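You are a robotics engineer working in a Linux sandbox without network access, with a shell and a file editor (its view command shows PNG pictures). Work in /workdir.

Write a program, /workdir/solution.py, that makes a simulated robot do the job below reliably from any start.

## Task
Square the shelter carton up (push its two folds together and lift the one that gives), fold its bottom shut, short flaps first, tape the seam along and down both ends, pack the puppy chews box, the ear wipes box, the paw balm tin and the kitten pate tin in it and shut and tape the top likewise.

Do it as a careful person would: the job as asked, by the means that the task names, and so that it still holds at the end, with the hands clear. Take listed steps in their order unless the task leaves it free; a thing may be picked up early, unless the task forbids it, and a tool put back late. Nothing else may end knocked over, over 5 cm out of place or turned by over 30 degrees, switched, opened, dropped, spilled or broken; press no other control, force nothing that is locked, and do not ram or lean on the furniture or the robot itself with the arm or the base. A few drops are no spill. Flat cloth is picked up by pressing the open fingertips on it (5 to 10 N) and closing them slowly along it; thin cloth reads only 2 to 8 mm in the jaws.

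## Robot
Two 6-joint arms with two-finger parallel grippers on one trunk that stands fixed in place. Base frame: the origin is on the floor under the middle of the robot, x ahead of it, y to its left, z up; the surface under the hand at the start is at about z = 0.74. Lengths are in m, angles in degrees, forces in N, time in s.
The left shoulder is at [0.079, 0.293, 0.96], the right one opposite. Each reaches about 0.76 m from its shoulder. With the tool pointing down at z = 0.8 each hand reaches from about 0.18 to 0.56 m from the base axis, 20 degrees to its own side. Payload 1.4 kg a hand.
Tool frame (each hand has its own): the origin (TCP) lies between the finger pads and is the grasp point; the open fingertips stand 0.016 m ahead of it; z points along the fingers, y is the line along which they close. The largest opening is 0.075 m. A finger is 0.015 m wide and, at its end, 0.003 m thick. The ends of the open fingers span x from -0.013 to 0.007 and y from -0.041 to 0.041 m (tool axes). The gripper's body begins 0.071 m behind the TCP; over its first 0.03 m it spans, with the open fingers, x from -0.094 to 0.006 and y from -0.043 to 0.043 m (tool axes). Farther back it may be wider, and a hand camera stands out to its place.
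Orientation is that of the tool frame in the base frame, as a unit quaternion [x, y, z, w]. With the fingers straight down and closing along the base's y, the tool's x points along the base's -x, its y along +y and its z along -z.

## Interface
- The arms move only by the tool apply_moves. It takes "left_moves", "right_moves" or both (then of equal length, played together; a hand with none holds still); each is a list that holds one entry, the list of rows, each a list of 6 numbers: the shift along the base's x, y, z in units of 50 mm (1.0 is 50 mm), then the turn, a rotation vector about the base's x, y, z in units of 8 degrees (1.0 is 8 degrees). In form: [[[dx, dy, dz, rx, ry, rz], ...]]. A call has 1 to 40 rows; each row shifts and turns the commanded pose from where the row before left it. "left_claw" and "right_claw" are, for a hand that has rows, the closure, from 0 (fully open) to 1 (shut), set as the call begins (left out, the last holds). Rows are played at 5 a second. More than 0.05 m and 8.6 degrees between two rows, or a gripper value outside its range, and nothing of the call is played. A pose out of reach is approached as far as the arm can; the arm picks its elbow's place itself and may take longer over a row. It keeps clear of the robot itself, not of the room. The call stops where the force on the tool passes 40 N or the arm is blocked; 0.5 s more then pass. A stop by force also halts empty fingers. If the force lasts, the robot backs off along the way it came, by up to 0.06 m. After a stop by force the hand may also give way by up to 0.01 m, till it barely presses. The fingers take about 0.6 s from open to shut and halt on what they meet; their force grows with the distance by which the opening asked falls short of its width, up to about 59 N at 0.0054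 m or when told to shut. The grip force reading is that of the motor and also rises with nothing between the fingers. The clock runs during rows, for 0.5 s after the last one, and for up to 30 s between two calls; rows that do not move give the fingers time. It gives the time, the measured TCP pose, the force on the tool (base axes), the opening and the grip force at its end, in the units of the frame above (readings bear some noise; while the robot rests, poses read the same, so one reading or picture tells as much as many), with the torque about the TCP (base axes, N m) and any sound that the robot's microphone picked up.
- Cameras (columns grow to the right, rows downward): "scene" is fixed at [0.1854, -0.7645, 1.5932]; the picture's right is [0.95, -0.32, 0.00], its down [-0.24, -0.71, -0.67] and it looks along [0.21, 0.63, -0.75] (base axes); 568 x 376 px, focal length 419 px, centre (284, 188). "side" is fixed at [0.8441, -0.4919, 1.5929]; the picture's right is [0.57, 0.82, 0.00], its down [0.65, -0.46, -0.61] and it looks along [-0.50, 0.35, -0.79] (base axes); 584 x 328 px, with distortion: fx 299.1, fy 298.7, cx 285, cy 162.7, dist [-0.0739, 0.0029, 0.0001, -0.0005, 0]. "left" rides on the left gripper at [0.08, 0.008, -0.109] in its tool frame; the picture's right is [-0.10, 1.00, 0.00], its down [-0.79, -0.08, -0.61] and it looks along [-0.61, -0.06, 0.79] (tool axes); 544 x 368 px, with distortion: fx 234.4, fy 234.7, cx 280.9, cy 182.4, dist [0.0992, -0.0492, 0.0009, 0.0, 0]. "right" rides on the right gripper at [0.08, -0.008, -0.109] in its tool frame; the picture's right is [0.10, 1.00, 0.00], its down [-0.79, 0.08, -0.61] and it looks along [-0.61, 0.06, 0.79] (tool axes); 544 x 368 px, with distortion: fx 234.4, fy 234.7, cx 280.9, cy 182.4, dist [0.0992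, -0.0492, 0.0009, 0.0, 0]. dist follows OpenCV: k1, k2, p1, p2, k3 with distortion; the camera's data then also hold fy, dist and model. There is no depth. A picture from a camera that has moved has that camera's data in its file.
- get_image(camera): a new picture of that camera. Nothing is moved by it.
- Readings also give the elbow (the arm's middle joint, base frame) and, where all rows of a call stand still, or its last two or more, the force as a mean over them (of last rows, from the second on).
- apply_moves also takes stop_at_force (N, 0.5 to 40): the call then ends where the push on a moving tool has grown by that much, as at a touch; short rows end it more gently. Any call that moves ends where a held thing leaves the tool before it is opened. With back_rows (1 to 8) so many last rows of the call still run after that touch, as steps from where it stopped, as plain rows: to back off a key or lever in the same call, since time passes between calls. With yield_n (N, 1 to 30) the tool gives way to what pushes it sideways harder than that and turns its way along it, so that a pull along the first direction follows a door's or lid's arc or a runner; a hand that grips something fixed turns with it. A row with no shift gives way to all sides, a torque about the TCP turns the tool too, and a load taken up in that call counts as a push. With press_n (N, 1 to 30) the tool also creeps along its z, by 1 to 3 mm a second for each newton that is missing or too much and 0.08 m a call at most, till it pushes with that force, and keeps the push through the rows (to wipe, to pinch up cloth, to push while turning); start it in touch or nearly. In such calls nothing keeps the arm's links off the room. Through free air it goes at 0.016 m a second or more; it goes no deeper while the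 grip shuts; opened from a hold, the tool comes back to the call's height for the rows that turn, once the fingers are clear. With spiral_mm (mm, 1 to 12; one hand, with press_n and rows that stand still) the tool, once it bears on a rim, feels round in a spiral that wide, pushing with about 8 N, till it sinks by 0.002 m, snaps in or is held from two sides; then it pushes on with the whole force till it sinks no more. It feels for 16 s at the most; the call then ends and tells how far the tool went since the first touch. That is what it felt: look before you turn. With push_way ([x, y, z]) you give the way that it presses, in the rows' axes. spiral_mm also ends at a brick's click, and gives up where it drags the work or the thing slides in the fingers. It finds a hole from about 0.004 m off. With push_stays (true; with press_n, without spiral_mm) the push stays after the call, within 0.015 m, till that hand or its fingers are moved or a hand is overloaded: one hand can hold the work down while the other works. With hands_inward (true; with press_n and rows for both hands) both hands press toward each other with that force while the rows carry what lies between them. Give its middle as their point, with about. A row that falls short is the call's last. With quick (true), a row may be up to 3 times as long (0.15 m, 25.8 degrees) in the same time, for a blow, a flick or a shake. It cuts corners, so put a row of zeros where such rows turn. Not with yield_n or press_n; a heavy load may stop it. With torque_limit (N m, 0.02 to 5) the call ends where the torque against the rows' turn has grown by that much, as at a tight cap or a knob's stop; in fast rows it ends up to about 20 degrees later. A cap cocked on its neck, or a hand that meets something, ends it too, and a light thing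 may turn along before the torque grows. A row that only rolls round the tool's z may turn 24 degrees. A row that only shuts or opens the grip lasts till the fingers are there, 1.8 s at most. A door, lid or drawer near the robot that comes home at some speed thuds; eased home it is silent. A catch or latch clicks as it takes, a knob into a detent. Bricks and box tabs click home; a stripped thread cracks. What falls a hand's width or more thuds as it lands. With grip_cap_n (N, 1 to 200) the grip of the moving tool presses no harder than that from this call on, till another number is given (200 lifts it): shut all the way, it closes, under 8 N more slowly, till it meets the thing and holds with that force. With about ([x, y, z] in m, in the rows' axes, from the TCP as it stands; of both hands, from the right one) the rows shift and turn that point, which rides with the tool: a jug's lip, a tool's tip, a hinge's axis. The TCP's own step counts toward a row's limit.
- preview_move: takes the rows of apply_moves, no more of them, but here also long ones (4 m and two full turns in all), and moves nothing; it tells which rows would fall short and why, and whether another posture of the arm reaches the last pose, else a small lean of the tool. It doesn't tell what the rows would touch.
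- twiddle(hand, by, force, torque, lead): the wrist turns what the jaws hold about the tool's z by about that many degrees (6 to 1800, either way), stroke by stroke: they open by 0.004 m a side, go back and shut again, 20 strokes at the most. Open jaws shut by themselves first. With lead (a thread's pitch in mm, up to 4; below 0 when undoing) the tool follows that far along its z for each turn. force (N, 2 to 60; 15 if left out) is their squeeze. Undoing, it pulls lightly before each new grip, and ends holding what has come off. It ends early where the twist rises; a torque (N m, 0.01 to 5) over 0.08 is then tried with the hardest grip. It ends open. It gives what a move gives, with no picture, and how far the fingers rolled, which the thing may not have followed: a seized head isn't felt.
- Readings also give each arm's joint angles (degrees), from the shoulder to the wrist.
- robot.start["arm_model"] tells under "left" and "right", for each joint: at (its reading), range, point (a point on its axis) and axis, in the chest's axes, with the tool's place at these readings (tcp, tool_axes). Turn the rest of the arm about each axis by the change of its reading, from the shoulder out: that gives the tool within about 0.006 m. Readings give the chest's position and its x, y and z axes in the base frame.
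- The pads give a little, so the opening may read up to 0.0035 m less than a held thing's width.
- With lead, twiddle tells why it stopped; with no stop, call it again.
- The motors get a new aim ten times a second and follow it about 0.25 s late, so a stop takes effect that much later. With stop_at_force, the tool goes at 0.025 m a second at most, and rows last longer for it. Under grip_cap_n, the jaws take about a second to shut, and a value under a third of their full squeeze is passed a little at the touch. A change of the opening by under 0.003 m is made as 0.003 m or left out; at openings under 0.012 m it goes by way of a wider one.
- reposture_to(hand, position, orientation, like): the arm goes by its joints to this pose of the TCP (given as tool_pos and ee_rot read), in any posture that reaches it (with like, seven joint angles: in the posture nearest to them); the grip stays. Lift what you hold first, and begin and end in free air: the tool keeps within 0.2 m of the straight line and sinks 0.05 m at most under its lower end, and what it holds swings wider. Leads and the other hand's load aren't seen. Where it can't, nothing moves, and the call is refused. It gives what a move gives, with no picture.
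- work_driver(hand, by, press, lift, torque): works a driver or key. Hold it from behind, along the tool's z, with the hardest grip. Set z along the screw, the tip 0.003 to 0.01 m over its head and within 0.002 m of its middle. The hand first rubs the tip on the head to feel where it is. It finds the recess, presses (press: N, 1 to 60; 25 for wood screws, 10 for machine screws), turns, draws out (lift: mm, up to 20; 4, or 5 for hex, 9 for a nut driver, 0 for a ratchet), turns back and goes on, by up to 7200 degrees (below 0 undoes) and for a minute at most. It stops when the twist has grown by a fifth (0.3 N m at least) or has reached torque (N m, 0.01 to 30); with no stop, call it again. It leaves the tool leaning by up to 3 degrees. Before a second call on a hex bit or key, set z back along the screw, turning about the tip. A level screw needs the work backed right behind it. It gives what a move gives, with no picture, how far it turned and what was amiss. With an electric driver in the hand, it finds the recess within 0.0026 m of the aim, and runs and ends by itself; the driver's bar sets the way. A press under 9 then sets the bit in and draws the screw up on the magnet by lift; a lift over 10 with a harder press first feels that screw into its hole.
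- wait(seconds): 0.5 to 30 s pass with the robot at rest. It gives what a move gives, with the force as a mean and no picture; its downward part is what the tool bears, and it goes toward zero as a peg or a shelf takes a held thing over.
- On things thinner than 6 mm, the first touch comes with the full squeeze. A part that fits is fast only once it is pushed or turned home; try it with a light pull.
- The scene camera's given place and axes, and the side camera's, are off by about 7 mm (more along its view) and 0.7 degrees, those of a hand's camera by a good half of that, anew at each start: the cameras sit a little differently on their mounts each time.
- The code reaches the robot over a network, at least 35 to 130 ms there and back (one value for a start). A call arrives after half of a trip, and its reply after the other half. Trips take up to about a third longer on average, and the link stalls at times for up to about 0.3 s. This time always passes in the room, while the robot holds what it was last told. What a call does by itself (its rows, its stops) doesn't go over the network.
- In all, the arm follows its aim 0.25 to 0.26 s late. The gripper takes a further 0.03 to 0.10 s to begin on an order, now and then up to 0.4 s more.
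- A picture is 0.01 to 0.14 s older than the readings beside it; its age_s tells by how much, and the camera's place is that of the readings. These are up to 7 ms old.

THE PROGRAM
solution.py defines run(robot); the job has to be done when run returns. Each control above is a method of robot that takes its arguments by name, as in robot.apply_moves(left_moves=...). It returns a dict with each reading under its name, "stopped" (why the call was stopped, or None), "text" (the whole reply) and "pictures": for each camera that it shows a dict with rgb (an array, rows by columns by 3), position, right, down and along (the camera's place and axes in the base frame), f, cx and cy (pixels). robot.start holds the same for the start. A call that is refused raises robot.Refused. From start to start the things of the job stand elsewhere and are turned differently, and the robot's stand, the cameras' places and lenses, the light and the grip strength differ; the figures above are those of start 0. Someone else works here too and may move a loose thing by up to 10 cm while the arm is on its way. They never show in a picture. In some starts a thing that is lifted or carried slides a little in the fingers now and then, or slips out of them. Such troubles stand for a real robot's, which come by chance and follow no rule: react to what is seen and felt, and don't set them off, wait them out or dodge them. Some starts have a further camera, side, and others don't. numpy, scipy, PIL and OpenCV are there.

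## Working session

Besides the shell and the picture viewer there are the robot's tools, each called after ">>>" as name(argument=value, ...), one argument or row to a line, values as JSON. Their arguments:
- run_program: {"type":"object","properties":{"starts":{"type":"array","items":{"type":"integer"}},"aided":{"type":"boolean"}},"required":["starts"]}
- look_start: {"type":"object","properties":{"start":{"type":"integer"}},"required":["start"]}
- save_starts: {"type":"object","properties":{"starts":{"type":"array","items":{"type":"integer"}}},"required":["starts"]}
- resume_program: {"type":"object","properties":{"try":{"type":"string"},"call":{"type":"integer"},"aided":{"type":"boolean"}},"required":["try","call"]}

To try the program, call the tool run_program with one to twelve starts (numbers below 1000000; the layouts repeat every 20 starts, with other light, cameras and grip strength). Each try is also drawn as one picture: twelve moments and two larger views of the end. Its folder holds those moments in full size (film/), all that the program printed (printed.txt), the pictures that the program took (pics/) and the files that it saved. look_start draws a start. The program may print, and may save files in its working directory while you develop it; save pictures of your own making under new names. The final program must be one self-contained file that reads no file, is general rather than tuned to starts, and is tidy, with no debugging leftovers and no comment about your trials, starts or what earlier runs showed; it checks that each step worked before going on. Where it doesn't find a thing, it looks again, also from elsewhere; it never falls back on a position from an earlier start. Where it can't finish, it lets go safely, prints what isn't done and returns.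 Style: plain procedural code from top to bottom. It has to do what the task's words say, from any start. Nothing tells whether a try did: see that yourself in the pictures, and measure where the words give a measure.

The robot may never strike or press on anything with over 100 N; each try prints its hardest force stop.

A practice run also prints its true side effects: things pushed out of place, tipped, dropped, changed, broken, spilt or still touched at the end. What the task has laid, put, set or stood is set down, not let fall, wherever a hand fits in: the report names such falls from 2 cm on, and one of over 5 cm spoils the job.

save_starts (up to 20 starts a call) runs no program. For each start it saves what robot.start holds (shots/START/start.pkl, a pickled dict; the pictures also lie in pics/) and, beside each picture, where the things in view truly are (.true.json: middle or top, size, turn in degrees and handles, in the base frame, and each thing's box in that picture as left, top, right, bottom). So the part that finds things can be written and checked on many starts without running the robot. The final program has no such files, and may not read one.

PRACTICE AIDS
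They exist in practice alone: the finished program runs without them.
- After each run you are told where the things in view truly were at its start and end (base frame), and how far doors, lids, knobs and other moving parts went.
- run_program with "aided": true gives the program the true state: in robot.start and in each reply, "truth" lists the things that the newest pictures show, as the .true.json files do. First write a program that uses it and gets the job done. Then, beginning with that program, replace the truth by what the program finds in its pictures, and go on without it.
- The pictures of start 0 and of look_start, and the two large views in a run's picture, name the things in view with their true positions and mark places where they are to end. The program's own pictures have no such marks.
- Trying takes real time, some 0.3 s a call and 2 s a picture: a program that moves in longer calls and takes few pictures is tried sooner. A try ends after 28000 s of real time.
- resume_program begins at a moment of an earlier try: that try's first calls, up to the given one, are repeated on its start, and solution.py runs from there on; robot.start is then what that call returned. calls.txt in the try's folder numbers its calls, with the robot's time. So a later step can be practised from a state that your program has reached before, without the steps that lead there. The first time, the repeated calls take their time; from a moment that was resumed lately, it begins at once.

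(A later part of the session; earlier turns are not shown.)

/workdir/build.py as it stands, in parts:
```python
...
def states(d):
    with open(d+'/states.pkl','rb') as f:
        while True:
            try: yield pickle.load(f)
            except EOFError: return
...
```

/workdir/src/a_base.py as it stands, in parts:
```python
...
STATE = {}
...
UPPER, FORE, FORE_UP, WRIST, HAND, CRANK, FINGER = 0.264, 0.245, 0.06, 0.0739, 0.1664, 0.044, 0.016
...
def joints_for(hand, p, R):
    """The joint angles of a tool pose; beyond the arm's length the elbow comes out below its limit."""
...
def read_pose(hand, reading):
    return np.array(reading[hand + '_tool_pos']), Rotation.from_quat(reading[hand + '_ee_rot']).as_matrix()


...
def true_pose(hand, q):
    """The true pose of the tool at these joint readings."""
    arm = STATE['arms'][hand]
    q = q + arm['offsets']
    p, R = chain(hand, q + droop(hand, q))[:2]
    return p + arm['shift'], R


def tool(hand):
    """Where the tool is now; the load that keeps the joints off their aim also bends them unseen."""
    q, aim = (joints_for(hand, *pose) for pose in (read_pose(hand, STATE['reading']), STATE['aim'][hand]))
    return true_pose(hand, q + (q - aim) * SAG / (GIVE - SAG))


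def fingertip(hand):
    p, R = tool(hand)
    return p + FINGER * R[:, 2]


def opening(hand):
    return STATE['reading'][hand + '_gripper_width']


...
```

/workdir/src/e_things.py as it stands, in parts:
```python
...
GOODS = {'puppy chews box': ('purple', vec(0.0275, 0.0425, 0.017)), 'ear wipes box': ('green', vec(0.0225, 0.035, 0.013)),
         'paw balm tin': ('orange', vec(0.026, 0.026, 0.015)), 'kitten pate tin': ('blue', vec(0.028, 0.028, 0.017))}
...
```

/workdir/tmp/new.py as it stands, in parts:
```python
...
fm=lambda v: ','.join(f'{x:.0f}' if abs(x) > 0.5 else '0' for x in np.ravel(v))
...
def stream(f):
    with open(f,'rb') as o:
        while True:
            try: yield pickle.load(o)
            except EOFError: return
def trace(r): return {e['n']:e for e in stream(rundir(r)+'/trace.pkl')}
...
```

View /workdir/tmp/m.png

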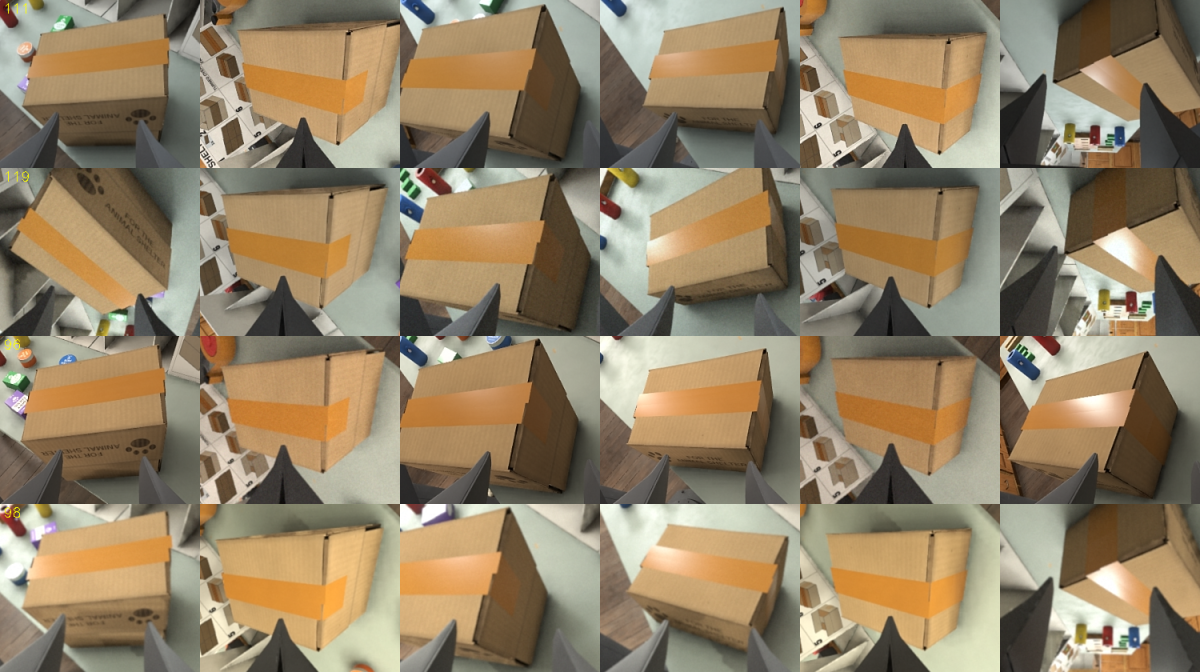

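```bash
cd /workdir && cat src/i_carton.py
```

```text
# ---------------------------------------------------------------- squaring and turning the carton

CLAMP = 10


def together(poses, steps, **options):
    """Moves both hands through the poses that a function gives for each hand and step."""
    return move({hand: [poses(hand, *step) for step in steps] for hand in SIDE}, **options)


def approach(poses, *step):
    """Takes both hands, shut, through free air to their poses for a step on the carton."""
    if ball_gap(body('left', *poses('left', *step)), body('right', *tool('right'))) < 0.05:
        rest('right')
    for hand in SIDE:
        travel(hand, poses(hand, *step), claw=1)
    check_carton()


def fold_contacts(carton):
    """Where the flat carton's left fold is pushed, and the tools' axes for pushing the folds."""
    along, across = seam_axes(carton)
    axes = {'left': frame(-Z + tan(38) * along + tan(6) * across, -across),
            'right': frame(-Z - tan(30) * along + tan(10) * across, -across)}
    return vec(*carton['middle'][:2], TABLE) - (HALF_LENGTH + HALF_WIDTH * cos(carton['shear'])) * along + 0.02 * across, axes


def pushing_ease(flat):
    """How well both hands can push the folds of a flat carton that lies like this."""
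    along, across = seam_axes(flat)
    left, axes = fold_contacts(flat)
    ways = {'left': [left, left + 0.06 * along + 0.15 * Z], 'right': [left + 0.385 * along, left + 0.2 * along + 0.16 * Z]}
    poses = {hand: [touch(hand, point, axes[hand]) for point in way] for hand, way in ways.items()}
    gun = thing_boxes(GUN, *STATE['things'][GUN])
    rim = np.array([(*(flat['middle'] + u * along + v * across), 0) for u in (-0.185, 0.185) for v in np.linspace(-0.127, 0.127, 12)])
    return min(*(ease(hand, poses[hand]) / 1.3 for hand in SIDE), box_gaps(rim, boxes(STATE['room'][1], *gun)).min() / 0.02,
               box_gaps(arm_balls('right', *poses['right'][0], 0.0), boxes(*gun)).min() / 0.02)


def choose_bench():
    """Chooses where on the table the carton is squared up, and where it is folded, taped and packed."""
    edge, inward = STATE['edge'], STATE['inward']
    place = vec(0.41, -0.17, TABLE)
    depth = (place - edge) @ inward
    STATE['bench'] = bench = place + (np.clip(depth, 0.115, 0.215 - 0.1 * abs(inward[1])) - depth) * inward
    slew = np.interp(bench[0], (0.35, 0.39, 0.44, 0.49), (31, 37, 40, 41))
    shut = dict(STATE['carton'], shear=90.0, bottom=np.full(4, 90.0), top=np.full(4, 90.0))
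    stands = [(bench + vec(x, y, 0), slew + yaw) for yaw in (0, -4) for x in (0, 0.015, -0.015) for y in (-0.015, -0.04)]
    STATE['taping stand'] = choose(stands, lambda stand: taping_ease(on_its_way(shut, *stand, 90, 1)), 'tape the carton')
    changes = sorted(itertools.product((0, -2, 2, -4, -6), range(12), (0, -1, 1, -2, -3, -4, -5)), key=lambda change: np.abs(change) @ (1, 1, 2))
    flats = (on_its_way(STATE['carton'], bench + vec(x, y - 5, 0) / 100, 4 * yaw - 4, 0, 1) for x, y, yaw in changes)
    STATE['flat place'] = choose(flats, pushing_ease, 'push the folds')


def make_room():
    """Moves goods out of the way of the carton and of the left hand."""
    flat, zones = STATE['flat place'], []
    for share in (0.3, 0.6, 1):
        sliding = on_its_way(STATE['carton'], flat['middle'], heading(flat), 0, share)
        zones.append((sliding['middle'], sliding['axes'].T, (0.19, 0.132, 0.1)))
    zones.append((flat['middle'] + flat['axes'] @ [-0.205, 0.035, 0], flat['axes'].T, (0.035, 0.04, 0.1)))
    zones += [(place, turn(yaw * Z).T, (0.1, 0.135, 0.1)) for place, yaw in ((STATE['bench'], -5), (STATE['bench'], 18), STATE['taping stand'])]
    for name in list(GOODS) * 3:
        p, R = STATE['things'][name]
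        points = np.vstack([coloured_parts(name)[0][1] * shrink for shrink in ((1, 1, 1), (1, 0, 1), (0, 1, 1))]) @ R.T + p
        if box_gaps(np.column_stack([points, np.full(len(points), 0.004)]), boxes(*zones)).min() < 0:
            shift_good(name, p, zones)


def slide_flat():
    """Slides the flat carton, under the fingertips of both hands, to where its folds can be pushed."""
    start, flat = STATE['carton'], STATE['flat place']

    def poses(hand, share, up, force=0, style=None):
        away, forward, spin = style or styles[hand]
        carton = on_its_way(start, flat['middle'], heading(flat), 0, share)
        point = carton['middle'] + carton['axes'] @ [-0.01 - 0.125 * SIDE[hand], away, 0.006 + up]
        return touch(hand, point, frame(vec(forward, -0.15 - 0.15 * SIDE[hand], -1), turn(spin * Z) @ -X), -force * Z)

    styles = {hand: choose(itertools.product((0, -0.04, 0.04), (0.1, -0.1, 0.3), (0, -40, 40)),
                           lambda style: ease(hand, [poses(hand, share, up, style=style) for share in (0, 1) for up in (0, 0.05)], things=things_about()),
                           'slide the carton') for hand in SIDE}
    approach(poses, 0, 0.05)
    together(poses, [(0, 0), (0, 0, 5)], step=0.012)
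    together(poses, [(share, 0, 5) for share in np.linspace(0.2, 1, 5)], step=0.008)
    together(poses, [(1, 0), (1, 0.05)], step=0.01)


def settle(hand, pose):
    """Corrects the aim for what the joints' friction leaves over."""
    aim = pose[0]
    for _ in range(3):
        error = pose[0] - tool(hand)[0]
        if np.linalg.norm(error) > 0.0007:
            aim = aim + np.clip(error, -0.004, 0.004)
            move({hand: [(aim, pose[1])]})


def push_folds():
    """Pushes the two folds together, lifts the right one and bends the creases past square so that they stay."""
    along, shear = seam_axes(STATE['carton'])[0], STATE['carton']['shear']
    left, axes = fold_contacts(STATE['carton'])

    def right_fold(angle):
        return left + 2 * HALF_LENGTH * along + 2 * HALF_WIDTH * (cos(angle) * along + sin(angle) * Z) + CARD * Z

    def beside(hand, height):
        return touch(hand, (left if hand == 'left' else right) - 0.014 * SIDE[hand] * along + height * Z, axes[hand])

    def squeezing(hand, fold, force):
        if hand == 'left':
            return touch(hand, left - 0.003 * along + floor[hand] * Z, axes[hand], force * along - (2 + 0.1 * force) * Z)
        return touch(hand, fold + 0.002 * along, axes[hand], force * (unit(left - fold) if fold[2] > TABLE + 0.045 else -along))

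    def overbending(hand, angle, force):
        lifted = tips['left'] + 0.213 * ((1 - cos(angle)) * along + sin(angle) * Z)
        push = force * unit(tips['right'] - lifted)
        return touch(hand, lifted, held[hand], push + 0.5 * Z) if hand == 'left' else touch(hand, tips[hand], held[hand], -push)

    def parting(hand, gap, height):
        return touch(hand, tips[hand] - SIDE[hand] * gap * along + height * Z * (hand == 'left'), held[hand])

    right = right_fold(shear) if shear >= 5 else right_fold(0) - CARD * Z
    approach(beside, 0.06)
    together(beside, [(0.02,), (-0.003,)], step=0.015)
    floor = {hand: fingertip(hand)[2] - TABLE for hand in SIDE}
    if shear < 5:
        right = vec(*right[:2], TABLE + floor['right'] + 0.0065)
        ready = touch('right', right + 0.008 * along, axes['right'])
        move({'left': [squeezing('left', right, 0)], 'right': [ready]})
        settle('right', ready)
        for height, force in ((0, 3), (0, 8), (0.015, 14), (0.025, 20)):
            together(squeezing, [(right + height * Z, force)], step=0.006)
    else:
        together(squeezing, [(right - 0.003 * Z, 3)], step=0.006)
    together(squeezing, [(right_fold(angle), force) for angle, force in ((20, 15), (30, 12), (45, 9), (60, 7), (75, 6), (90, 6)) if angle > shear + 5],
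             step=0.008)
    tips, held = {hand: fingertip(hand) for hand in SIDE}, {hand: tool(hand)[1] for hand in SIDE}
    together(overbending, [(angle, 6) for angle in (8, 16, 25, 34, 39)], step=0.008)
    together(overbending, [(angle, 5) for angle in (34, 25, 16, 8, 0)], step=0.01)
    together(parting, [(0.01, 0.004)], step=0.006)
    move({'right': [parting('right', 0.11, 0)]}, step=0.015)
    move({'left': [parting('left', 0.03, 0.1)]})
    middle = STATE['carton']['middle'] + HALF_WIDTH * (cos(75) - cos(shear)) * along
    return grounded(dict(STATE['carton'], middle=middle, shear=75.0))


def square_up():
    flat = look_at_carton()
    for _ in range(4):
        for _ in range(2):
            if flat['shear'] < 5 and (pushing_ease(flat) < 0.6 or not stands_at(STATE['flat place']['middle'], heading(STATE['flat place']))):
                make_room()
                slide_flat()
                flat = look_at_carton(STATE['flat place'], flat)
        flat = look_at_carton(push_folds(), flat)
        if flat['shear'] > 62:
            return
    raise Failed('the carton does not open')


def on_its_way(carton, place, yaw, tip, share, lift=0.0):
    """The carton after this share of a carry to a place and heading, in which it is tipped away from the robot."""
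    swing = turn(share * wrap(yaw - heading(carton)) * Z) @ turn(-share * tip * carton['axes'][:, 0])
    return grounded(dict(carton, middle=carton['middle'] + share * (place - carton['middle']), axes=swing @ carton['axes']), lift)


def clamping(hand, carton, style, turned, gap, force=0):
    """The side of the shut fingertips against an end wall, level with the carton's centre of mass or higher by rise.

    On a sheared carton the two hands press a little off that line, which squares it."""
    (climb, slew), rise, slant, pitch = style
    along, across = seam_axes(carton)
    inward, pitch = SIDE[hand] * along, pitch + turned
    R = frame((sin(pitch) * across + cos(pitch) * Z) * cos(slant) + inward * sin(slant), cos(pitch) * across - sin(pitch) * Z)
    flaps = cos(carton['top'][FRONT]) - cos(carton['bottom'][FRONT])
    point = carton['middle'] + carton['axes'] @ [0, 0.011 * flaps, 0.0004 * SIDE[hand] * (carton['shear'] - 90)]
    point = point + (rise + np.interp(gap, (0.008, 0.025), (0, climb))) * Z - inward * (HALF_LENGTH + CARD + gap + 0.003 * cos(slant))
    return touch(hand, point, turn(slew * Z) @ R, force * (inward + 0.05 * Z))


def squared(carton):
    return dict(carton, shear=max(carton['shear'], 85))


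def carrying_stages(carton, place, yaw, rolled):
    """The carton's poses in a carry, each with how far the hands have pitched by then.

    With rolled it is tipped a quarter turn: once its flaps have passed the trunk it is drawn nearer,
    set on its edge that many degrees early, and rolled down from there."""
    tip, stages = 90 if rolled else 0, []
    end = on_its_way(carton, place, yaw, tip, 1)
    nearer = -sin(rolled) * (end['middle'][2] - TABLE + 0.02) * seam_axes(end)[1]
    for share in np.linspace(0, 1, 9):
        lifted = on_its_way(carton, place, yaw, tip - rolled, share, 0.02 if tip else 0.004)
        stages.append((shifted(lifted, max(0, 2 * share - 1) ** 1.3 * nearer), share * (tip - rolled)))
    return stages + [(on_its_way(stages[-1][0], place, yaw, rolled, share, -0.002), tip - rolled) for share in ((0, 0.5, 1) if tip else [0])]


def clamp_styles(start, place, yaw, rolled):
    """For each hand the score and style of its best hold for a carry; where room is short it comes from above, and askew."""
    stages = carrying_stages(squared(start), place, yaw, rolled)
    stages = [(carton, turned, things_about() + carton_boxes(carton)) for carton, turned in ((squared(start), 0), stages[-1], *stages[8:0:-2])]
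    merits = {(0, 0): 1.0} | ({} if rolled else {(0.06, 0): 0.45, (0.06, -15): 0.3})

    def score(hand, style):
        worst = merits[style[0]]
        for carton, turned, things in stages:
            poses = [clamping(hand, carton, style, turned, *press) for press in ((0, CLAMP), (0, 0), (0.025, 0), (0.008, 0))]
            worst = min(worst, 1.3 * freedom(hand, poses[0]), ease(hand, poses[1:], things=things))
            if worst < 0:
                break
        return worst

    best, rises = {}, sorted({0 if rolled else max(0, TABLE + height - start['middle'][2]) for height in (0.062, 0.072)})
    pitches = sorted(range(90, 195, 4), key=lambda pitch: abs(pitch - (125 if rolled else 155)))
    for hand in SIDE:
        for style in itertools.product(merits, rises, (34, 38, 30, 25), pitches):
            best[hand] = max(best.get(hand, (-np.inf,)), (score(hand, style), style))
            if best[hand][0] >= merits[style[0]]:
                break
    return best


def carry(place, yaw, rolled=0):
    """Takes the carton between the fingertips of both hands and sets it down at a place and heading.

    If the arms are held up on the way, they put it back; if it slides out, they part at once."""
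    start = STATE['carton']
    styles = clamp_styles(start, place, yaw, rolled)
    if min(styles.values())[0] < 0.1:
        raise NoPosture('no posture to carry the carton')
    stages = carrying_stages(start, place, yaw, rolled)

    def poses(hand, carton, *step):
        return clamping(hand, carton, styles[hand][1], *step)

    approach(poses, grounded(start, 0.01), 0, 0.025)
    together(poses, [(start, 0, 0.008), (start, 0, 0), (start, 0, 0, CLAMP)], step=0.007)
    guesses, passed, returning = [grounded(squared(stages[-1][0])), start], [(start, 0)], False
    while stages and np.linalg.norm(fingertip('right') - fingertip('left')) > 2 * HALF_LENGTH - 0.006:
        passed.append(stages.pop(0))
        if not together(poses, [(*passed[-1], 0, CLAMP)], step=0.008, swing=5) and not returning:
            stages, returning = passed[-2::-1], True
    together(poses, [(*passed[-1], gap) for gap in (0, 0.008, 0.025)], step=0.009)
    look_at_carton(*sorted(guesses, key=lambda guess: np.linalg.norm(guess['axes'] - passed[-1][0]['axes'])))


def carrying_ease(start, place, yaw, rolled=0):
    """How well the carton can be carried to this place and heading, clear of what stands round it and of the table's edge."""
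    rims = np.vstack([mark_points(panels(carton), MARKS[::3]) for carton, _ in carrying_stages(start, place, yaw, rolled)[2:]])
    clear = min(box_gaps(np.column_stack([rims, np.zeros(len(rims))]), boxes(STATE['room'][1], *TRUNK, *things_about())).min(),
                ((rims[rims[:, 2] < TABLE + 0.003] - STATE['edge']) @ STATE['inward']).min(initial=1) + 0.02 * (not rolled))
    return min(clear / 0.01, min(clamp_styles(start, place, yaw, rolled).values())[0]) if clear > 0 else -1


def carry_toward(place, yaw):
    """Carries the carton to a place and heading, or as far round as the hands get in one go."""
    carton = STATE['carton']
    goals = [(place + x * X, yaw + rest * (heading(carton) - yaw)) for rest in (0, 0.4, 0.65, 0.8) for x in (0, 0.012, -0.012)]
    carry(*choose(goals, lambda goal: 2 * carrying_ease(carton, *goal), 'turn the carton'))


def tip_over():
    """Tips the carton a quarter turn away from the robot; if need be it is first put where the hands can do that."""
    before, bench = STATE['carton']['axes'][2], STATE['bench']
    goals = [(bench + x * X, yaw, rolled) for x in (0, 0.018, 0.036) for rolled in (24, 34) for yaw in (0, 7, -8, -16)]
    starts = [(bench + vec(x, y, 0), yaw) for x, y in ((0, 0), (0.015, 0), (-0.02, 0), (0, 0.03)) for yaw in (-3, 2, 7, -10)]

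    def from_there(start):
        there = on_its_way(STATE['carton'], *start, 0, 1)
        return max(carrying_ease(STATE['carton'], *start), 0.2) * any(carrying_ease(there, *goal) > 0.55 for goal in goals)

    for spare in (0.5, 0.3, 0, 0, 0, 0, 0):
        if STATE['carton']['shear'] < 62 and before[2] > 0.5:
            square_up()
        try:
            carry(*choose(goals, lambda goal: (carrying_ease(STATE['carton'], *goal) - spare) / (1 - spare), 'tip the carton'))
        except NoPosture:
            with contextlib.suppress(NoPosture):
                carry_toward(*choose(starts, from_there, 'tip the carton'))
        if STATE['carton']['axes'][2] @ before < 0.5:
            return
    raise Failed('the carton could not be turned')


def stands_at(place, yaw):
    return np.linalg.norm((STATE['carton']['middle'] - place)[:2]) < 0.02 and abs(wrap(heading(STATE['carton']) - yaw)) < 4


def stand_at(place, yaw):
    """Brings the carton to a place and heading, if need be in several carries."""
    for _ in range(6):
        if stands_at(place, yaw):
            return
        carry_toward(place, yaw)
    raise Failed('the carton could not be turned')


# ---------------------------------------------------------------- folding the flaps

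def on_flap(hand, hinge, inward, fold, reach, clear, R, force):
    """The fingertips on the outside of an upper flap that is folded this far."""
    along, push = cos(fold) * Z + sin(fold) * inward, cos(fold) * inward - sin(fold) * Z
    return touch(hand, hinge + reach * along - (CARD + clear) * push, R, force * push)


def with_flaps(carton, long=None, short=None):
    flaps = carton[upper_end(carton)]
    return carton | {upper_end(carton): np.r_[flaps[:2] if long is None else [long] * 2, flaps[2:] if short is None else [short] * 2]}


def push_short_flaps(deepest, seconds):
    """Pushes both short flaps in at once, unless they catch, and holds them far down for a while, so that they spring back to about level.

    The push begins with the side of the fingers, which does not slide on the card."""
    carton = STATE['carton']
    along, across = seam_axes(carton)
    outward = carton['axes'] @ [sin(carton['shear']), 0, -cos(carton['shear'])]

    def poses(hand, fold, force, clear=0.0, style=None):
        forward, last_roll = style or styles[hand]
        tilt, roll = np.interp(fold, (110, 135, 165), (37, 30, 12)), np.interp(fold, (30, 75), (65, last_roll))
        inward = SIDE[hand] * outward
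        R = frame(-cos(tilt) * Z + sin(tilt) * inward + forward * across, -cos(roll) * inward - sin(roll) * across)
        hinge = carton['middle'] - SIDE[hand] * HALF_LENGTH * along + (HALF_HEIGHT - CARD) * Z + (0.08 * forward - 0.024) * across * min(1, fold / 75)
        return on_flap(hand, hinge, inward, fold, 0.055, clear + np.interp(fold, (0, 60, 90, 150), (0.005, 0.001, 0.002, 0.006)), R, force)

    push = [(0, 0), (5, 1.5)] + [(fold, 3.5) for fold in range(15, deepest, 15)] + [(deepest, 4)]
    walls = things_about() + carton_boxes()[:6]
    styles = {hand: choose(itertools.product((0.15, 0.3, 0.0, 0.45, -0.15, 0.6), (27, 11, 42)),
                           lambda style: ease(hand, [poses(hand, fold, force, style=style) for fold, force in push[::-2] + [(0, 0)]], things=walls),
                           'fold the short flaps') for hand in SIDE}
    approach(poses, 0, 0, 0.03)
    if not together(poses, push[:4], step=0.008) or (fingertip('right') - fingertip('left')) @ along > 2 * HALF_LENGTH - 0.005:
        together(poses, [(0, 0), (0, 0, 0.02)], step=0.012)
        return carton
    through = together(poses, push[4:], step=0.008, pause=5 * seconds)
    together(poses, [(fold, 0) for fold in (135, 110, 90, 70, 50, 20)], step=0.012)
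    return with_flaps(carton, short=85.0 if through else 45.0)


def approach_long_flaps(steps):
    """Takes each hand to its long flap, turned as suits all these steps; returns the function that gives their poses."""
    carton = STATE['carton']
    along, across = seam_axes(carton)

    def poses(hand, fold, force, reach=0.062, clear=0.0, style=None):
        forward, slant = style or styles[hand]
        inward = SIDE[hand] * across
        R = frame(-Z + SIDE[hand] * tan(slant) * along + forward * across, -across)
        hinge = carton['middle'] - HALF_WIDTH * inward + HALF_HEIGHT * Z
        return on_flap(hand, hinge, inward, fold, reach, clear + np.interp(fold, (0, 60, 90), (0.014, 0.004, 0.001)), R, force)

    styles = {hand: choose(itertools.product((0.55, 0.4, 0.7), (36, 44, 52)),
                           lambda style: ease(hand, [poses(hand, *step, style=style) for step in steps], things=things_about()),
                           'fold the long flaps') for hand in SIDE}
    approach(poses, *steps[0])
    return poses


def spread_long_flaps():
    """Bends both long flaps a little outward, so that the short ones pass between them."""
    spread = [(0, 0, 0.1, -0.06), (0, 0, 0.055, -0.06), (-17, -4, 0.055, -0.036)]
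    together(approach_long_flaps(spread), spread + spread[1::-1], step=0.008)
    look_at_carton(with_flaps(STATE['carton'], long=-3.0))


def push_long_flaps():
    """Creases both long flaps at once, unless they catch on the short ones; they spring back about half way."""
    carton = STATE['carton']
    first = min(0, *carton[upper_end(carton)][:2])
    push = [(first, 0, 0.1, 0.01), (first, 0, 0.062, 0.01), (0, 0), (6, 2), (15, 5), (30, 6), (45, 6), (60, 6), (75, 6), (90, 6)]
    poses = approach_long_flaps(push)
    if together(poses, push[:7], step=0.008) and (fingertip('right') - fingertip('left')) @ seam_axes(carton)[1] < 0.125:
        together(poses, push[7:], step=0.008, pause=5)
        together(poses, [(70, 2), (50, 0)], step=0.01)
    together(poses, [(35, 0), (15, 0), (10, 0, 0.1)], step=0.01)
    return with_flaps(dict(carton, shear=89.0), long=44.0)


def fold_short_flaps():
    for _ in range(3):
        before = STATE['carton']
        carton = look_at_carton(push_short_flaps(*{'bottom': (160, 2), 'top': (148, 15)}[upper_end(before)]), before)
        if carton[upper_end(carton)][2:].min() > 65:
            return
        if carton[upper_end(carton)][2:].min() < 30:
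            spread_long_flaps()
    raise Failed('the short flaps do not stay folded')


def fold_long_flaps():
    for _ in range(3):
        before = STATE['carton']
        carton = look_at_carton(push_long_flaps(), before)
        if carton[upper_end(carton)][:2].min() > 35:
            return
        if carton[upper_end(carton)][:2].max() < 15:
            fold_short_flaps()
    raise Failed('the long flaps do not stay folded')
```

```bash
cd /workdir && cat > tmp/sq.py <<'E'
exec(open('/workdir/tmp/new.py').read())
import re,collections
cnt=collections.Counter(); R_=[]
for d in sorted(glob.glob('/workdir/runs/0[6-9]*')+glob.glob('/workdir/runs/1*')):
    if not os.path.exists(d+'/sum.txt') or d.split('/')[-1]<sys.argv[1] or not os.path.exists(d+'/trace.pkl'): continue
    s=open(d+'/sum.txt').read(); slips=[int(n) for n in re.findall(r'(\d+) SLIPPED',s)]
    tr={e['n']:e for e in stream(d+'/trace.pkl')}; sts={e[0]:e[2] for e in stream(d+'/states.pkl')}; o=[]
    for n,e in tr.items():
        if e['k'].get('grip_cap_n') in (None,200) or n not in sts: continue
        h='left' if 'left_moves' in e['k'] else 'right'; STATE.clear(); STATE.update(sts[n],reading=e['r']); p,R=tool(h)
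        ts=[t for t in e['r'].get('truth') or [] if t['name'] in GOODS and np.linalg.norm(t['centre']-p)<0.045]
        if not ts or opening(h)<0.03: continue
        t=ts[0]; end=next((k for k in sorted(tr) if k>n and h+'_claw' in tr[k]['k']),n+3); sl=any(n<k<end for k in slips)
        q=R.T@(t['centre']-fingertip(h))*1000; path=[]
        for k in range(n+1,end):
            if k in tr:
                u=[x for x in tr[k]['r'].get('truth') or [] if x['name']==t['name']]; STATE['reading']=tr[k]['r']; P,RR=true_pose(h,joints_for(h,*read_pose(h,tr[k]['r'])))
                if u: path.append(fm(RR.T@(u[0]['centre']-P-FINGER*RR[:,2])*1000-q))
        cnt[t['name'].split()[1],sl]+=1
        o.append((sl,f"{n} {t['name'].split()[1]} {h[0]} at {fm(q)} w{opening(h)*1000:.0f} F{e['r'][h+'_grip_force']:.0f} tilt{np.degrees(np.arccos(-R[2,2])):.0f} {' '.join(path)} {'SLIP' if sl else ''}"))
    if any(a for a,b in o) and d.split('/')[-1]>'073': print(d.split('/')[-1]); print('\n'.join('  '+b for a,b in o))
print(sorted(cnt.items()))
E
python3 tmp/sq.py 067
```

```text
073_start15
  58 balm l at -3,0,5 w50 F13 tilt0 0,0,0 -1,1,0 0,0,0 
  68 pate r at 0,0,5 w55 F14 tilt0 -1,0,0 -2,-1,0 -2,-2,0 
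  288 chews l at -1,1,9 w38 F13 tilt0 1,1,0 48,38,45 SLIP
  306 chews l at 3,1,5 w54 F13 tilt0 0,0,0 -1,1,0 -1,1,0 
  318 chews r at -3,1,1 w54 F12 tilt25 1,1,0 4,0,0 6,0,0 6,1,0 
  333 wipes l at -1,-1,3 w44 F11 tilt10 0,-1,1 -4,2,2 -5,1,1 
  344 wipes r at 0,-3,0 w44 F11 tilt17 2,1,0 2,2,-3 2,3,-2 3,4,-3 
  359 balm r at 0,-3,0 w51 F12 tilt23 1,0,0 0,3,-2 -1,2,-3 0,1,-3 
  372 pate r at 2,-2,2 w55 F8 tilt5 1,1,0 4,1,-2 3,4,-2 3,5,-3 
073_start28
  58 pate r at 2,-2,6 w55 F10 tilt0 -1,1,1 0,2,0 0,2,1 
  300 balm l at 7,1,1 w51 F9 tilt10 0,-1,0 -2,0,-2 -1,0,-2 
  309 pate l at -2,-2,4 w55 F11 tilt0 0,1,1 2,1,1 0,-1,0 
  318 wipes l at -4,-1,0 w44 F9 tilt0 0,1,0 2,4,0 1,4,0 
  328 chews r at -3,-4,2 w45 F10 tilt30 -6,-1,40 SLIP
076_start41
  313 chews r at 2,-1,4 w54 F14 tilt30 0,1,0 1,0,0 0,0,0 
  323 chews r at 2,-1,2 w49 F12 tilt24 19,1,40 SLIP
  341 chews r at -1,-1,4 w54 F14 tilt24 2,-1,0 5,1,2 3,-1,2 1,-1,2 
  353 wipes r at 3,1,-2 w48 F11 tilt45 2,1,0 -2,-2,0 -4,-3,-1 
  372 wipes r at -4,1,-1 w44 F12 tilt18 0,0,1 3,-1,1 0,-2,1 -2,-7,-4 
  387 balm r at 1,0,2 w51 F16 tilt24 0,1,0 -2,2,-1 -1,-2,1 -2,-2,1 
  400 pate r at -6,-4,4 w55 F8 tilt6 -1,1,0 4,5,0 4,2,-1 5,-1,-4 
078_start27
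  58 chews l at 3,-2,8 w54 F11 tilt0 2,0,1 -1,3,0 -2,3,0 
  67 pate l at -1,10,0 w29 F7 tilt15 2,5,47 SLIP
  80 pate l at 3,16,4 w56 F12 tilt13 -1,-1,1 -4,-5,1 -4,-6,0 
  371 chews l at 0,1,8 w54 F12 tilt0 1,-1,2 -3,2,1 -4,3,0 
  399 chews r at 1,-1,7 w54 F8 tilt24 1,0,1 3,-1,0 3,0,-2 4,1,-2 3,3,-4 
  413 wipes l at -4,1,1 w44 F8 tilt0 2,-1,1 2,0,1 1,2,1 
  424 wipes r at -2,0,0 w44 F10 tilt18 1,1,1 2,-1,-4 3,1,-4 2,1,-4 
  437 balm l at -4,-9,1 w53 F8 tilt8 0,0,1 6,9,3 6,9,2 
  448 balm r at -3,1,1 w51 F9 tilt18 0,0,0 -4,1,-2 -4,-1,-3 -2,-1,-3 
  461 pate l at -2,-9,2 w56 F11 tilt8 0,0,1 6,9,3 6,10,2 
  472 pate r at -1,0,3 w55 F12 tilt13 -1,2,0 3,-1,-4 2,2,-5 1,3,-5 
079_start30
  273 chews r at 1,0,8 w54 F10 tilt1 -1,0,0 0,1,1 -1,0,-1 
  283 chews r at -2,-1,10 w54 F10 tilt24 -1,0,0 -3,1,-2 -3,4,0 -2,5,-1 
  296 wipes l at -3,0,1 w44 F10 tilt10 0,-1,1 0,1,1 0,0,1 
  307 wipes r at -2,-1,4 w44 F10 tilt18 -1,-1,1 2,1,-3 3,3,-3 2,4,-2 
  320 balm l at -1,1,2 w51 F13 tilt1 -1,0,0 -2,-1,1 -3,-2,0 
  339 balm r at -2,-1,8 w51 F13 tilt18 1,0,1 4,0,-3 2,-2,-3 3,-3,-4 
  351 pate r at 0,2,7 w57 F13 tilt16 1,-1,3 0,-2,3 -1,-3,3 
  361 pate r at 1,-3,10 w44 F10 tilt12 9,-4,43 SLIP
  383 pate r at 7,0,8 w55 F15 tilt12 0,0,1 -4,-1,-2 -4,2,-1 -4,3,-2 
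079_start47
  66 pate l at -12,-6,2 w56 F10 tilt13 -1,0,1 3,5,2 4,7,0 
  75 chews l at 0,-10,7 w54 F11 tilt0 2,-1,2 -6,17,1 -6,18,1 
  315 chews l at 5,-8,8 w54 F13 tilt0 0,0,1 -11,3,0 -12,3,0 
  326 chews r at -2,8,9 w40 F12 tilt24 0,0,0 -21,0,63 SLIP
  351 chews r at 4,8,8 w54 F12 tilt24 -1,-1,1 -8,-11,-6 -9,-8,-8 -9,-7,-6 -10,-6,-7 
  366 wipes l at -8,-11,4 w44 F10 tilt0 0,0,1 -1,1,1 -1,3,1 
  378 wipes r at -2,-8,2 w44 F9 tilt18 0,0,1 -4,7,-3 -3,8,0 -3,9,0 
  392 balm l at -14,-7,3 w53 F8 tilt8 0,1,1 9,13,4 10,15,4 
  403 balm r at 9,-7,2 w51 F10 tilt18 0,0,1 -1,7,-3 -2,7,-4 0,5,-4 
  416 pate l at -14,-3,6 w56 F12 tilt9 -1,2,1 14,-6,2 13,-6,0 
  427 pate r at 3,-8,6 w35 F10 tilt12 0,0,2 148,-43,239 SLIP
  460 pate l at -12,0,7 w55 F8 tilt1 1,-1,1 8,-8,1 7,-10,0 
  472 pate r at 1,-8,6 w55 F15 tilt12 0,0,0 -5,8,-2 -4,9,-3 -6,9,-3 
079_start48
  60 pate r at -2,-2,6 w55 F10 tilt0 1,0,0 0,0,0 1,0,1 
  305 chews l at -4,-5,3 w56 F9 tilt22 2,2,1 2,7,2 1,8,1 
  316 chews r at -3,3,8 w54 F11 tilt18 0,-1,1 2,-3,0 3,-2,0 3,-1,0 
  329 wipes l at -4,-1,-1 w47 F9 tilt18 1,0,1 0,-1,3 0,-2,2 
  340 wipes r at -2,-1,4 w44 F9 tilt12 1,1,1 5,0,-3 4,2,-3 5,2,-4 
  364 balm r at -1,-1,5 w51 F9 tilt17 1,1,0 0,3,-1 0,1,0 0,1,-1 
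  379 pate r at 1,-3,8 w55 F10 tilt12 16,18,41 SLIP
  393 pate r at 1,-2,9 w55 F11 tilt12 1,0,2 1,0,-1 1,3,-2 1,3,-2 
[(('balm', False), 58), (('chews', False), 78), (('chews', True), 5), (('pate', False), 68), (('pate', True), 6), (('wipes', False), 69)]
```

```bash
cd /workdir && cp -r src bak/src_12 && grep -n "GOODS\[\|endswith" src/*.py | cut -c1-170; cat tmp/ed.py; cat tmp/mock.py | head -70
```

```text
src/e_things.py:24:    colour, half = GOODS[name]
src/e_things.py:25:    return [(colour, drum(half[0], (-half[2], half[2])) if name.endswith('tin') else block(half))]
src/e_things.py:71:    height = GUN_HEIGHT if name == GUN else GOODS[name][1][2]
src/e_things.py:76:    spread = vec(0.02, 0.02, 1e-5, 1e-3, 1e-3, 0.01 if name.endswith('tin') else 20)
src/e_things.py:80:            place, axes = best_place(evidence, parts, range(0, 1 if name.endswith('tin') else 360, 6), 0.01)
src/e_things.py:82:            guesses += [(place, turn(yaw * Z) @ axes) for yaw in range(0, 180 if name.endswith('box') else 1, 45)]
src/e_things.py:107:    return [(p, R.T, GOODS[name][1])]
src/g_goods.py:29:    half = GOODS[name][1]
src/g_goods.py:36:    width, others = 2 * GOODS[name][1][0] + 0.018, things_about(name) + carton_boxes()
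src/g_goods.py:43:    yaws = atan(R[1, 0], R[0, 0]) + np.arange(0, 360, 20 if name.endswith('tin') else 180)
src/g_goods.py:49:    half = GOODS[name][1]
src/g_goods.py:50:    corners = np.column_stack([block(half - 0.013) * (0.7 if name.endswith('tin') else 1), np.full(8, 0.013)])
src/g_goods.py:56:    place, width = STATE['things'][name][0], 2 * GOODS[name][1][0]
src/g_goods.py:79:        place = vec(*cell, TABLE + GOODS[name][1][2])
src/g_goods.py:90:        return [touch(hand, point + (GOODS[name][1][2] + up) * Z, axes, force) for point, up, force in
src/g_goods.py:138:    carton, half, (right, away) = STATE['carton'], GOODS[name][1], SLOTS[name]
src/g_goods.py:142:    skews = (0, -8, 8, -16, 16) if name.endswith('tin') else (0, -6, 6)
src/g_goods.py:156:    carton, (colour, half) = STATE['carton'], GOODS[name]
import glob,re
def F(k): return glob.glob(f'/workdir/src/{k}_*.py')[0] if len(k)==1 else k
def sub(f,*pairs):
    f=F(f); s=open(f).read()
    for a,b in zip(pairs[::2],pairs[1::2]):
        assert a in s,(f,a); s=s.replace(a,b)
    open(f,'w').write(s)
def redef(f,name,text):
    """replace a top-level function"""
    f=F(f); s=open(f).read(); m=re.search(r'^def '+name+r'\(.*?(?=\n\n\n|\n*\Z)',s,re.S|re.M); assert m,name
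    open(f,'w').write(s[:m.start()]+text.strip('\n')+s[m.end():] if text else s[:m.start()-3]+s[m.end():])
"""kinematic run of the whole job without perception: python3 tmp/mock.py layouts..."""
exec(open('/workdir/tmp/new.py').read())
import traceback
LAY=pickle.load(open('/workdir/tmp/lay.pkl','rb'))
class Mock:
    class Refused(Exception): pass
    def __init__(s,start): s.start=start; s.r={k:v for k,v in start.items() if k!='pictures'}; s.r['stopped']=None; s.c={h:read_pose(h,start) for h in SIDE}; s.n=0
    def apply_moves(s,**k):
        for h in SIDE:
            if h+'_moves' in k:
                p,R=s.c[h]; rows=k[h+'_moves'][0]; assert 1<=len(rows)<=40
                for row in rows:
                    assert np.linalg.norm(row[:3])<=1.0001 and np.linalg.norm(row[3:])<=1.07,row
                    p=p+np.array(row[:3])*.05; R=turn(np.array(row[3:])*8)@R
                s.c[h]=p,R; s.r[h+'_tool_pos']=list(p); s.r[h+'_ee_rot']=list(Rotation.from_matrix(R).as_quat())
                tp=true_pose(h,joints_for(h,p,R))[0]; e=next((v for a,v in UNL[::-1] if np.linalg.norm(a-tp)<.0004),None)
                if e: p,R=chain(h,motor_angles(h,*e))[:2]; s.r[h+'_tool_pos']=list(p); s.r[h+'_ee_rot']=list(Rotation.from_matrix(R).as_quat())
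                if h+'_claw' in k:
                    w=(1-k[h+'_claw'])*.075
                    for n,(c,A) in STATE['things'].items():
                        if np.linalg.norm((c+A@HANDLE if n==GUN else c)-true_pose(h,joints_for(h,p,R))[0])<.025: w=max(w,.022 if n==GUN else 2*GOODS[n][1][0])
                    s.r[h+'_gripper_width']=w; s.r[h+'_grip_force']=10
        s.n+=1; s.r['clock']+=.7+.2*len(rows); return dict(s.r)
UNL=[]; loaded0=loaded
def loaded(h,p,R,F):
    o=loaded0(h,p,R,F); UNL.append((o[0],(p,R))); del UNL[:-80]; return o
def photograph(*n): STATE['np']=STATE.get('np',0)+len(n); return []
def table_beside(*a): return .13
def spot(*a,**k): return 1.0
def in_carton(*a): return True
def visible(*a): return np.zeros(1)
def card_covered(p,c): return 0
def located(p): return p
def fit_parts(pics,n,p,R,s): return (p,R),99,1
look_from0=look_from
def look_from(*a,**k): look_from0(*a,**k); return [dict(eye=(Z,))]
def fit_carton(pics,g): fit_carton.k=getattr(fit_carton,'k',0)+1; return g,1-fit_carton.k*1e-5
def TUBES(l):
    c={tuple(t['centre']) for f in glob.glob(f'/workdir/shots/{l}/pics/*.true.json') for t in json.load(open(f))['things'] if t['name']=='treat tube'}
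    if not c: return []
    c=vec(*min(c)); i=LAY[l]['into']; return [c+k*.11*i-.012*(k>1)*np.cross(Z,i) for k in range(3)]
def survey():
    e=LAY[L]; STATE['carton']=dict(middle=e['c'],axes=turn(e['yaw']*Z),shear=2.,bottom=np.zeros(4),top=np.zeros(4)); i=e['into']; A=np.array([i,np.cross(Z,i),Z])
    edge=vec(*e['c'][:2],TABLE); edge=edge+(e['edge']-edge@i)*i; STATE.update(edge=edge,inward=i,room=furniture(edge,A))
    for n,t in e['items'].items(): STATE['things'][n]=vec(*t['centre']),turn(t['yaw']*Z)
    R=turn(e['gy']*Z); STATE['things'][GUN]=vec(*e['hub'],TABLE+GUN_HEIGHT)-R@ROLL,R
    STATE['room']+=[(vec(*c[:2],TABLE+.043),np.eye(3),(.026,.033,.043)) for c in TUBES(L)]
    for h in SIDE: grip(h,1); rest(h)
OUT=[]
def spy(name,show):
    f=globals()[name]
    def g(*a,**k):
        r=f(*a,**k); t=show(r,*a)
        if t: OUT.append(t)
        return r
    globals()[name]=g
if os.path.exists('/workdir/tmp/spies.py'): exec(open('/workdir/tmp/spies.py').read())
def setup(l):
    global L; L=l%20; STATE.clear(); OUT.clear(); m=Mock(load_start(L)); begin(m)
    if l>=20:
        d=np.random.default_rng(l)
        for h in SIDE:
            q=joints_for(h,*read_pose(h,m.r)); STATE['arms'][h]['offsets']=np.clip(d.normal(0,1,6),-1.8,1.8)*[.25,.3,.25,1.5,1.5,2.6]+[0,.5,0,-1.5,0,0]; STATE['arms'][h]['shift']=chain(h,q)[0]-true_pose(h,q)[0]
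    return m
if __name__=='__main__':
  for l in map(int,sys.argv[1:]):
    m=setup(l); t0=time.time()
    for k,(name,f) in enumerate(job()):
        try: f()
        except Failed as e: OUT.append(f'FAIL {k} {name}: {e} @'+'<'.join(f'{x.name}:{x.lineno}' for x in traceback.extract_tb(e.__traceback__)[-1:0:-1] if x.name!='g')); break
```

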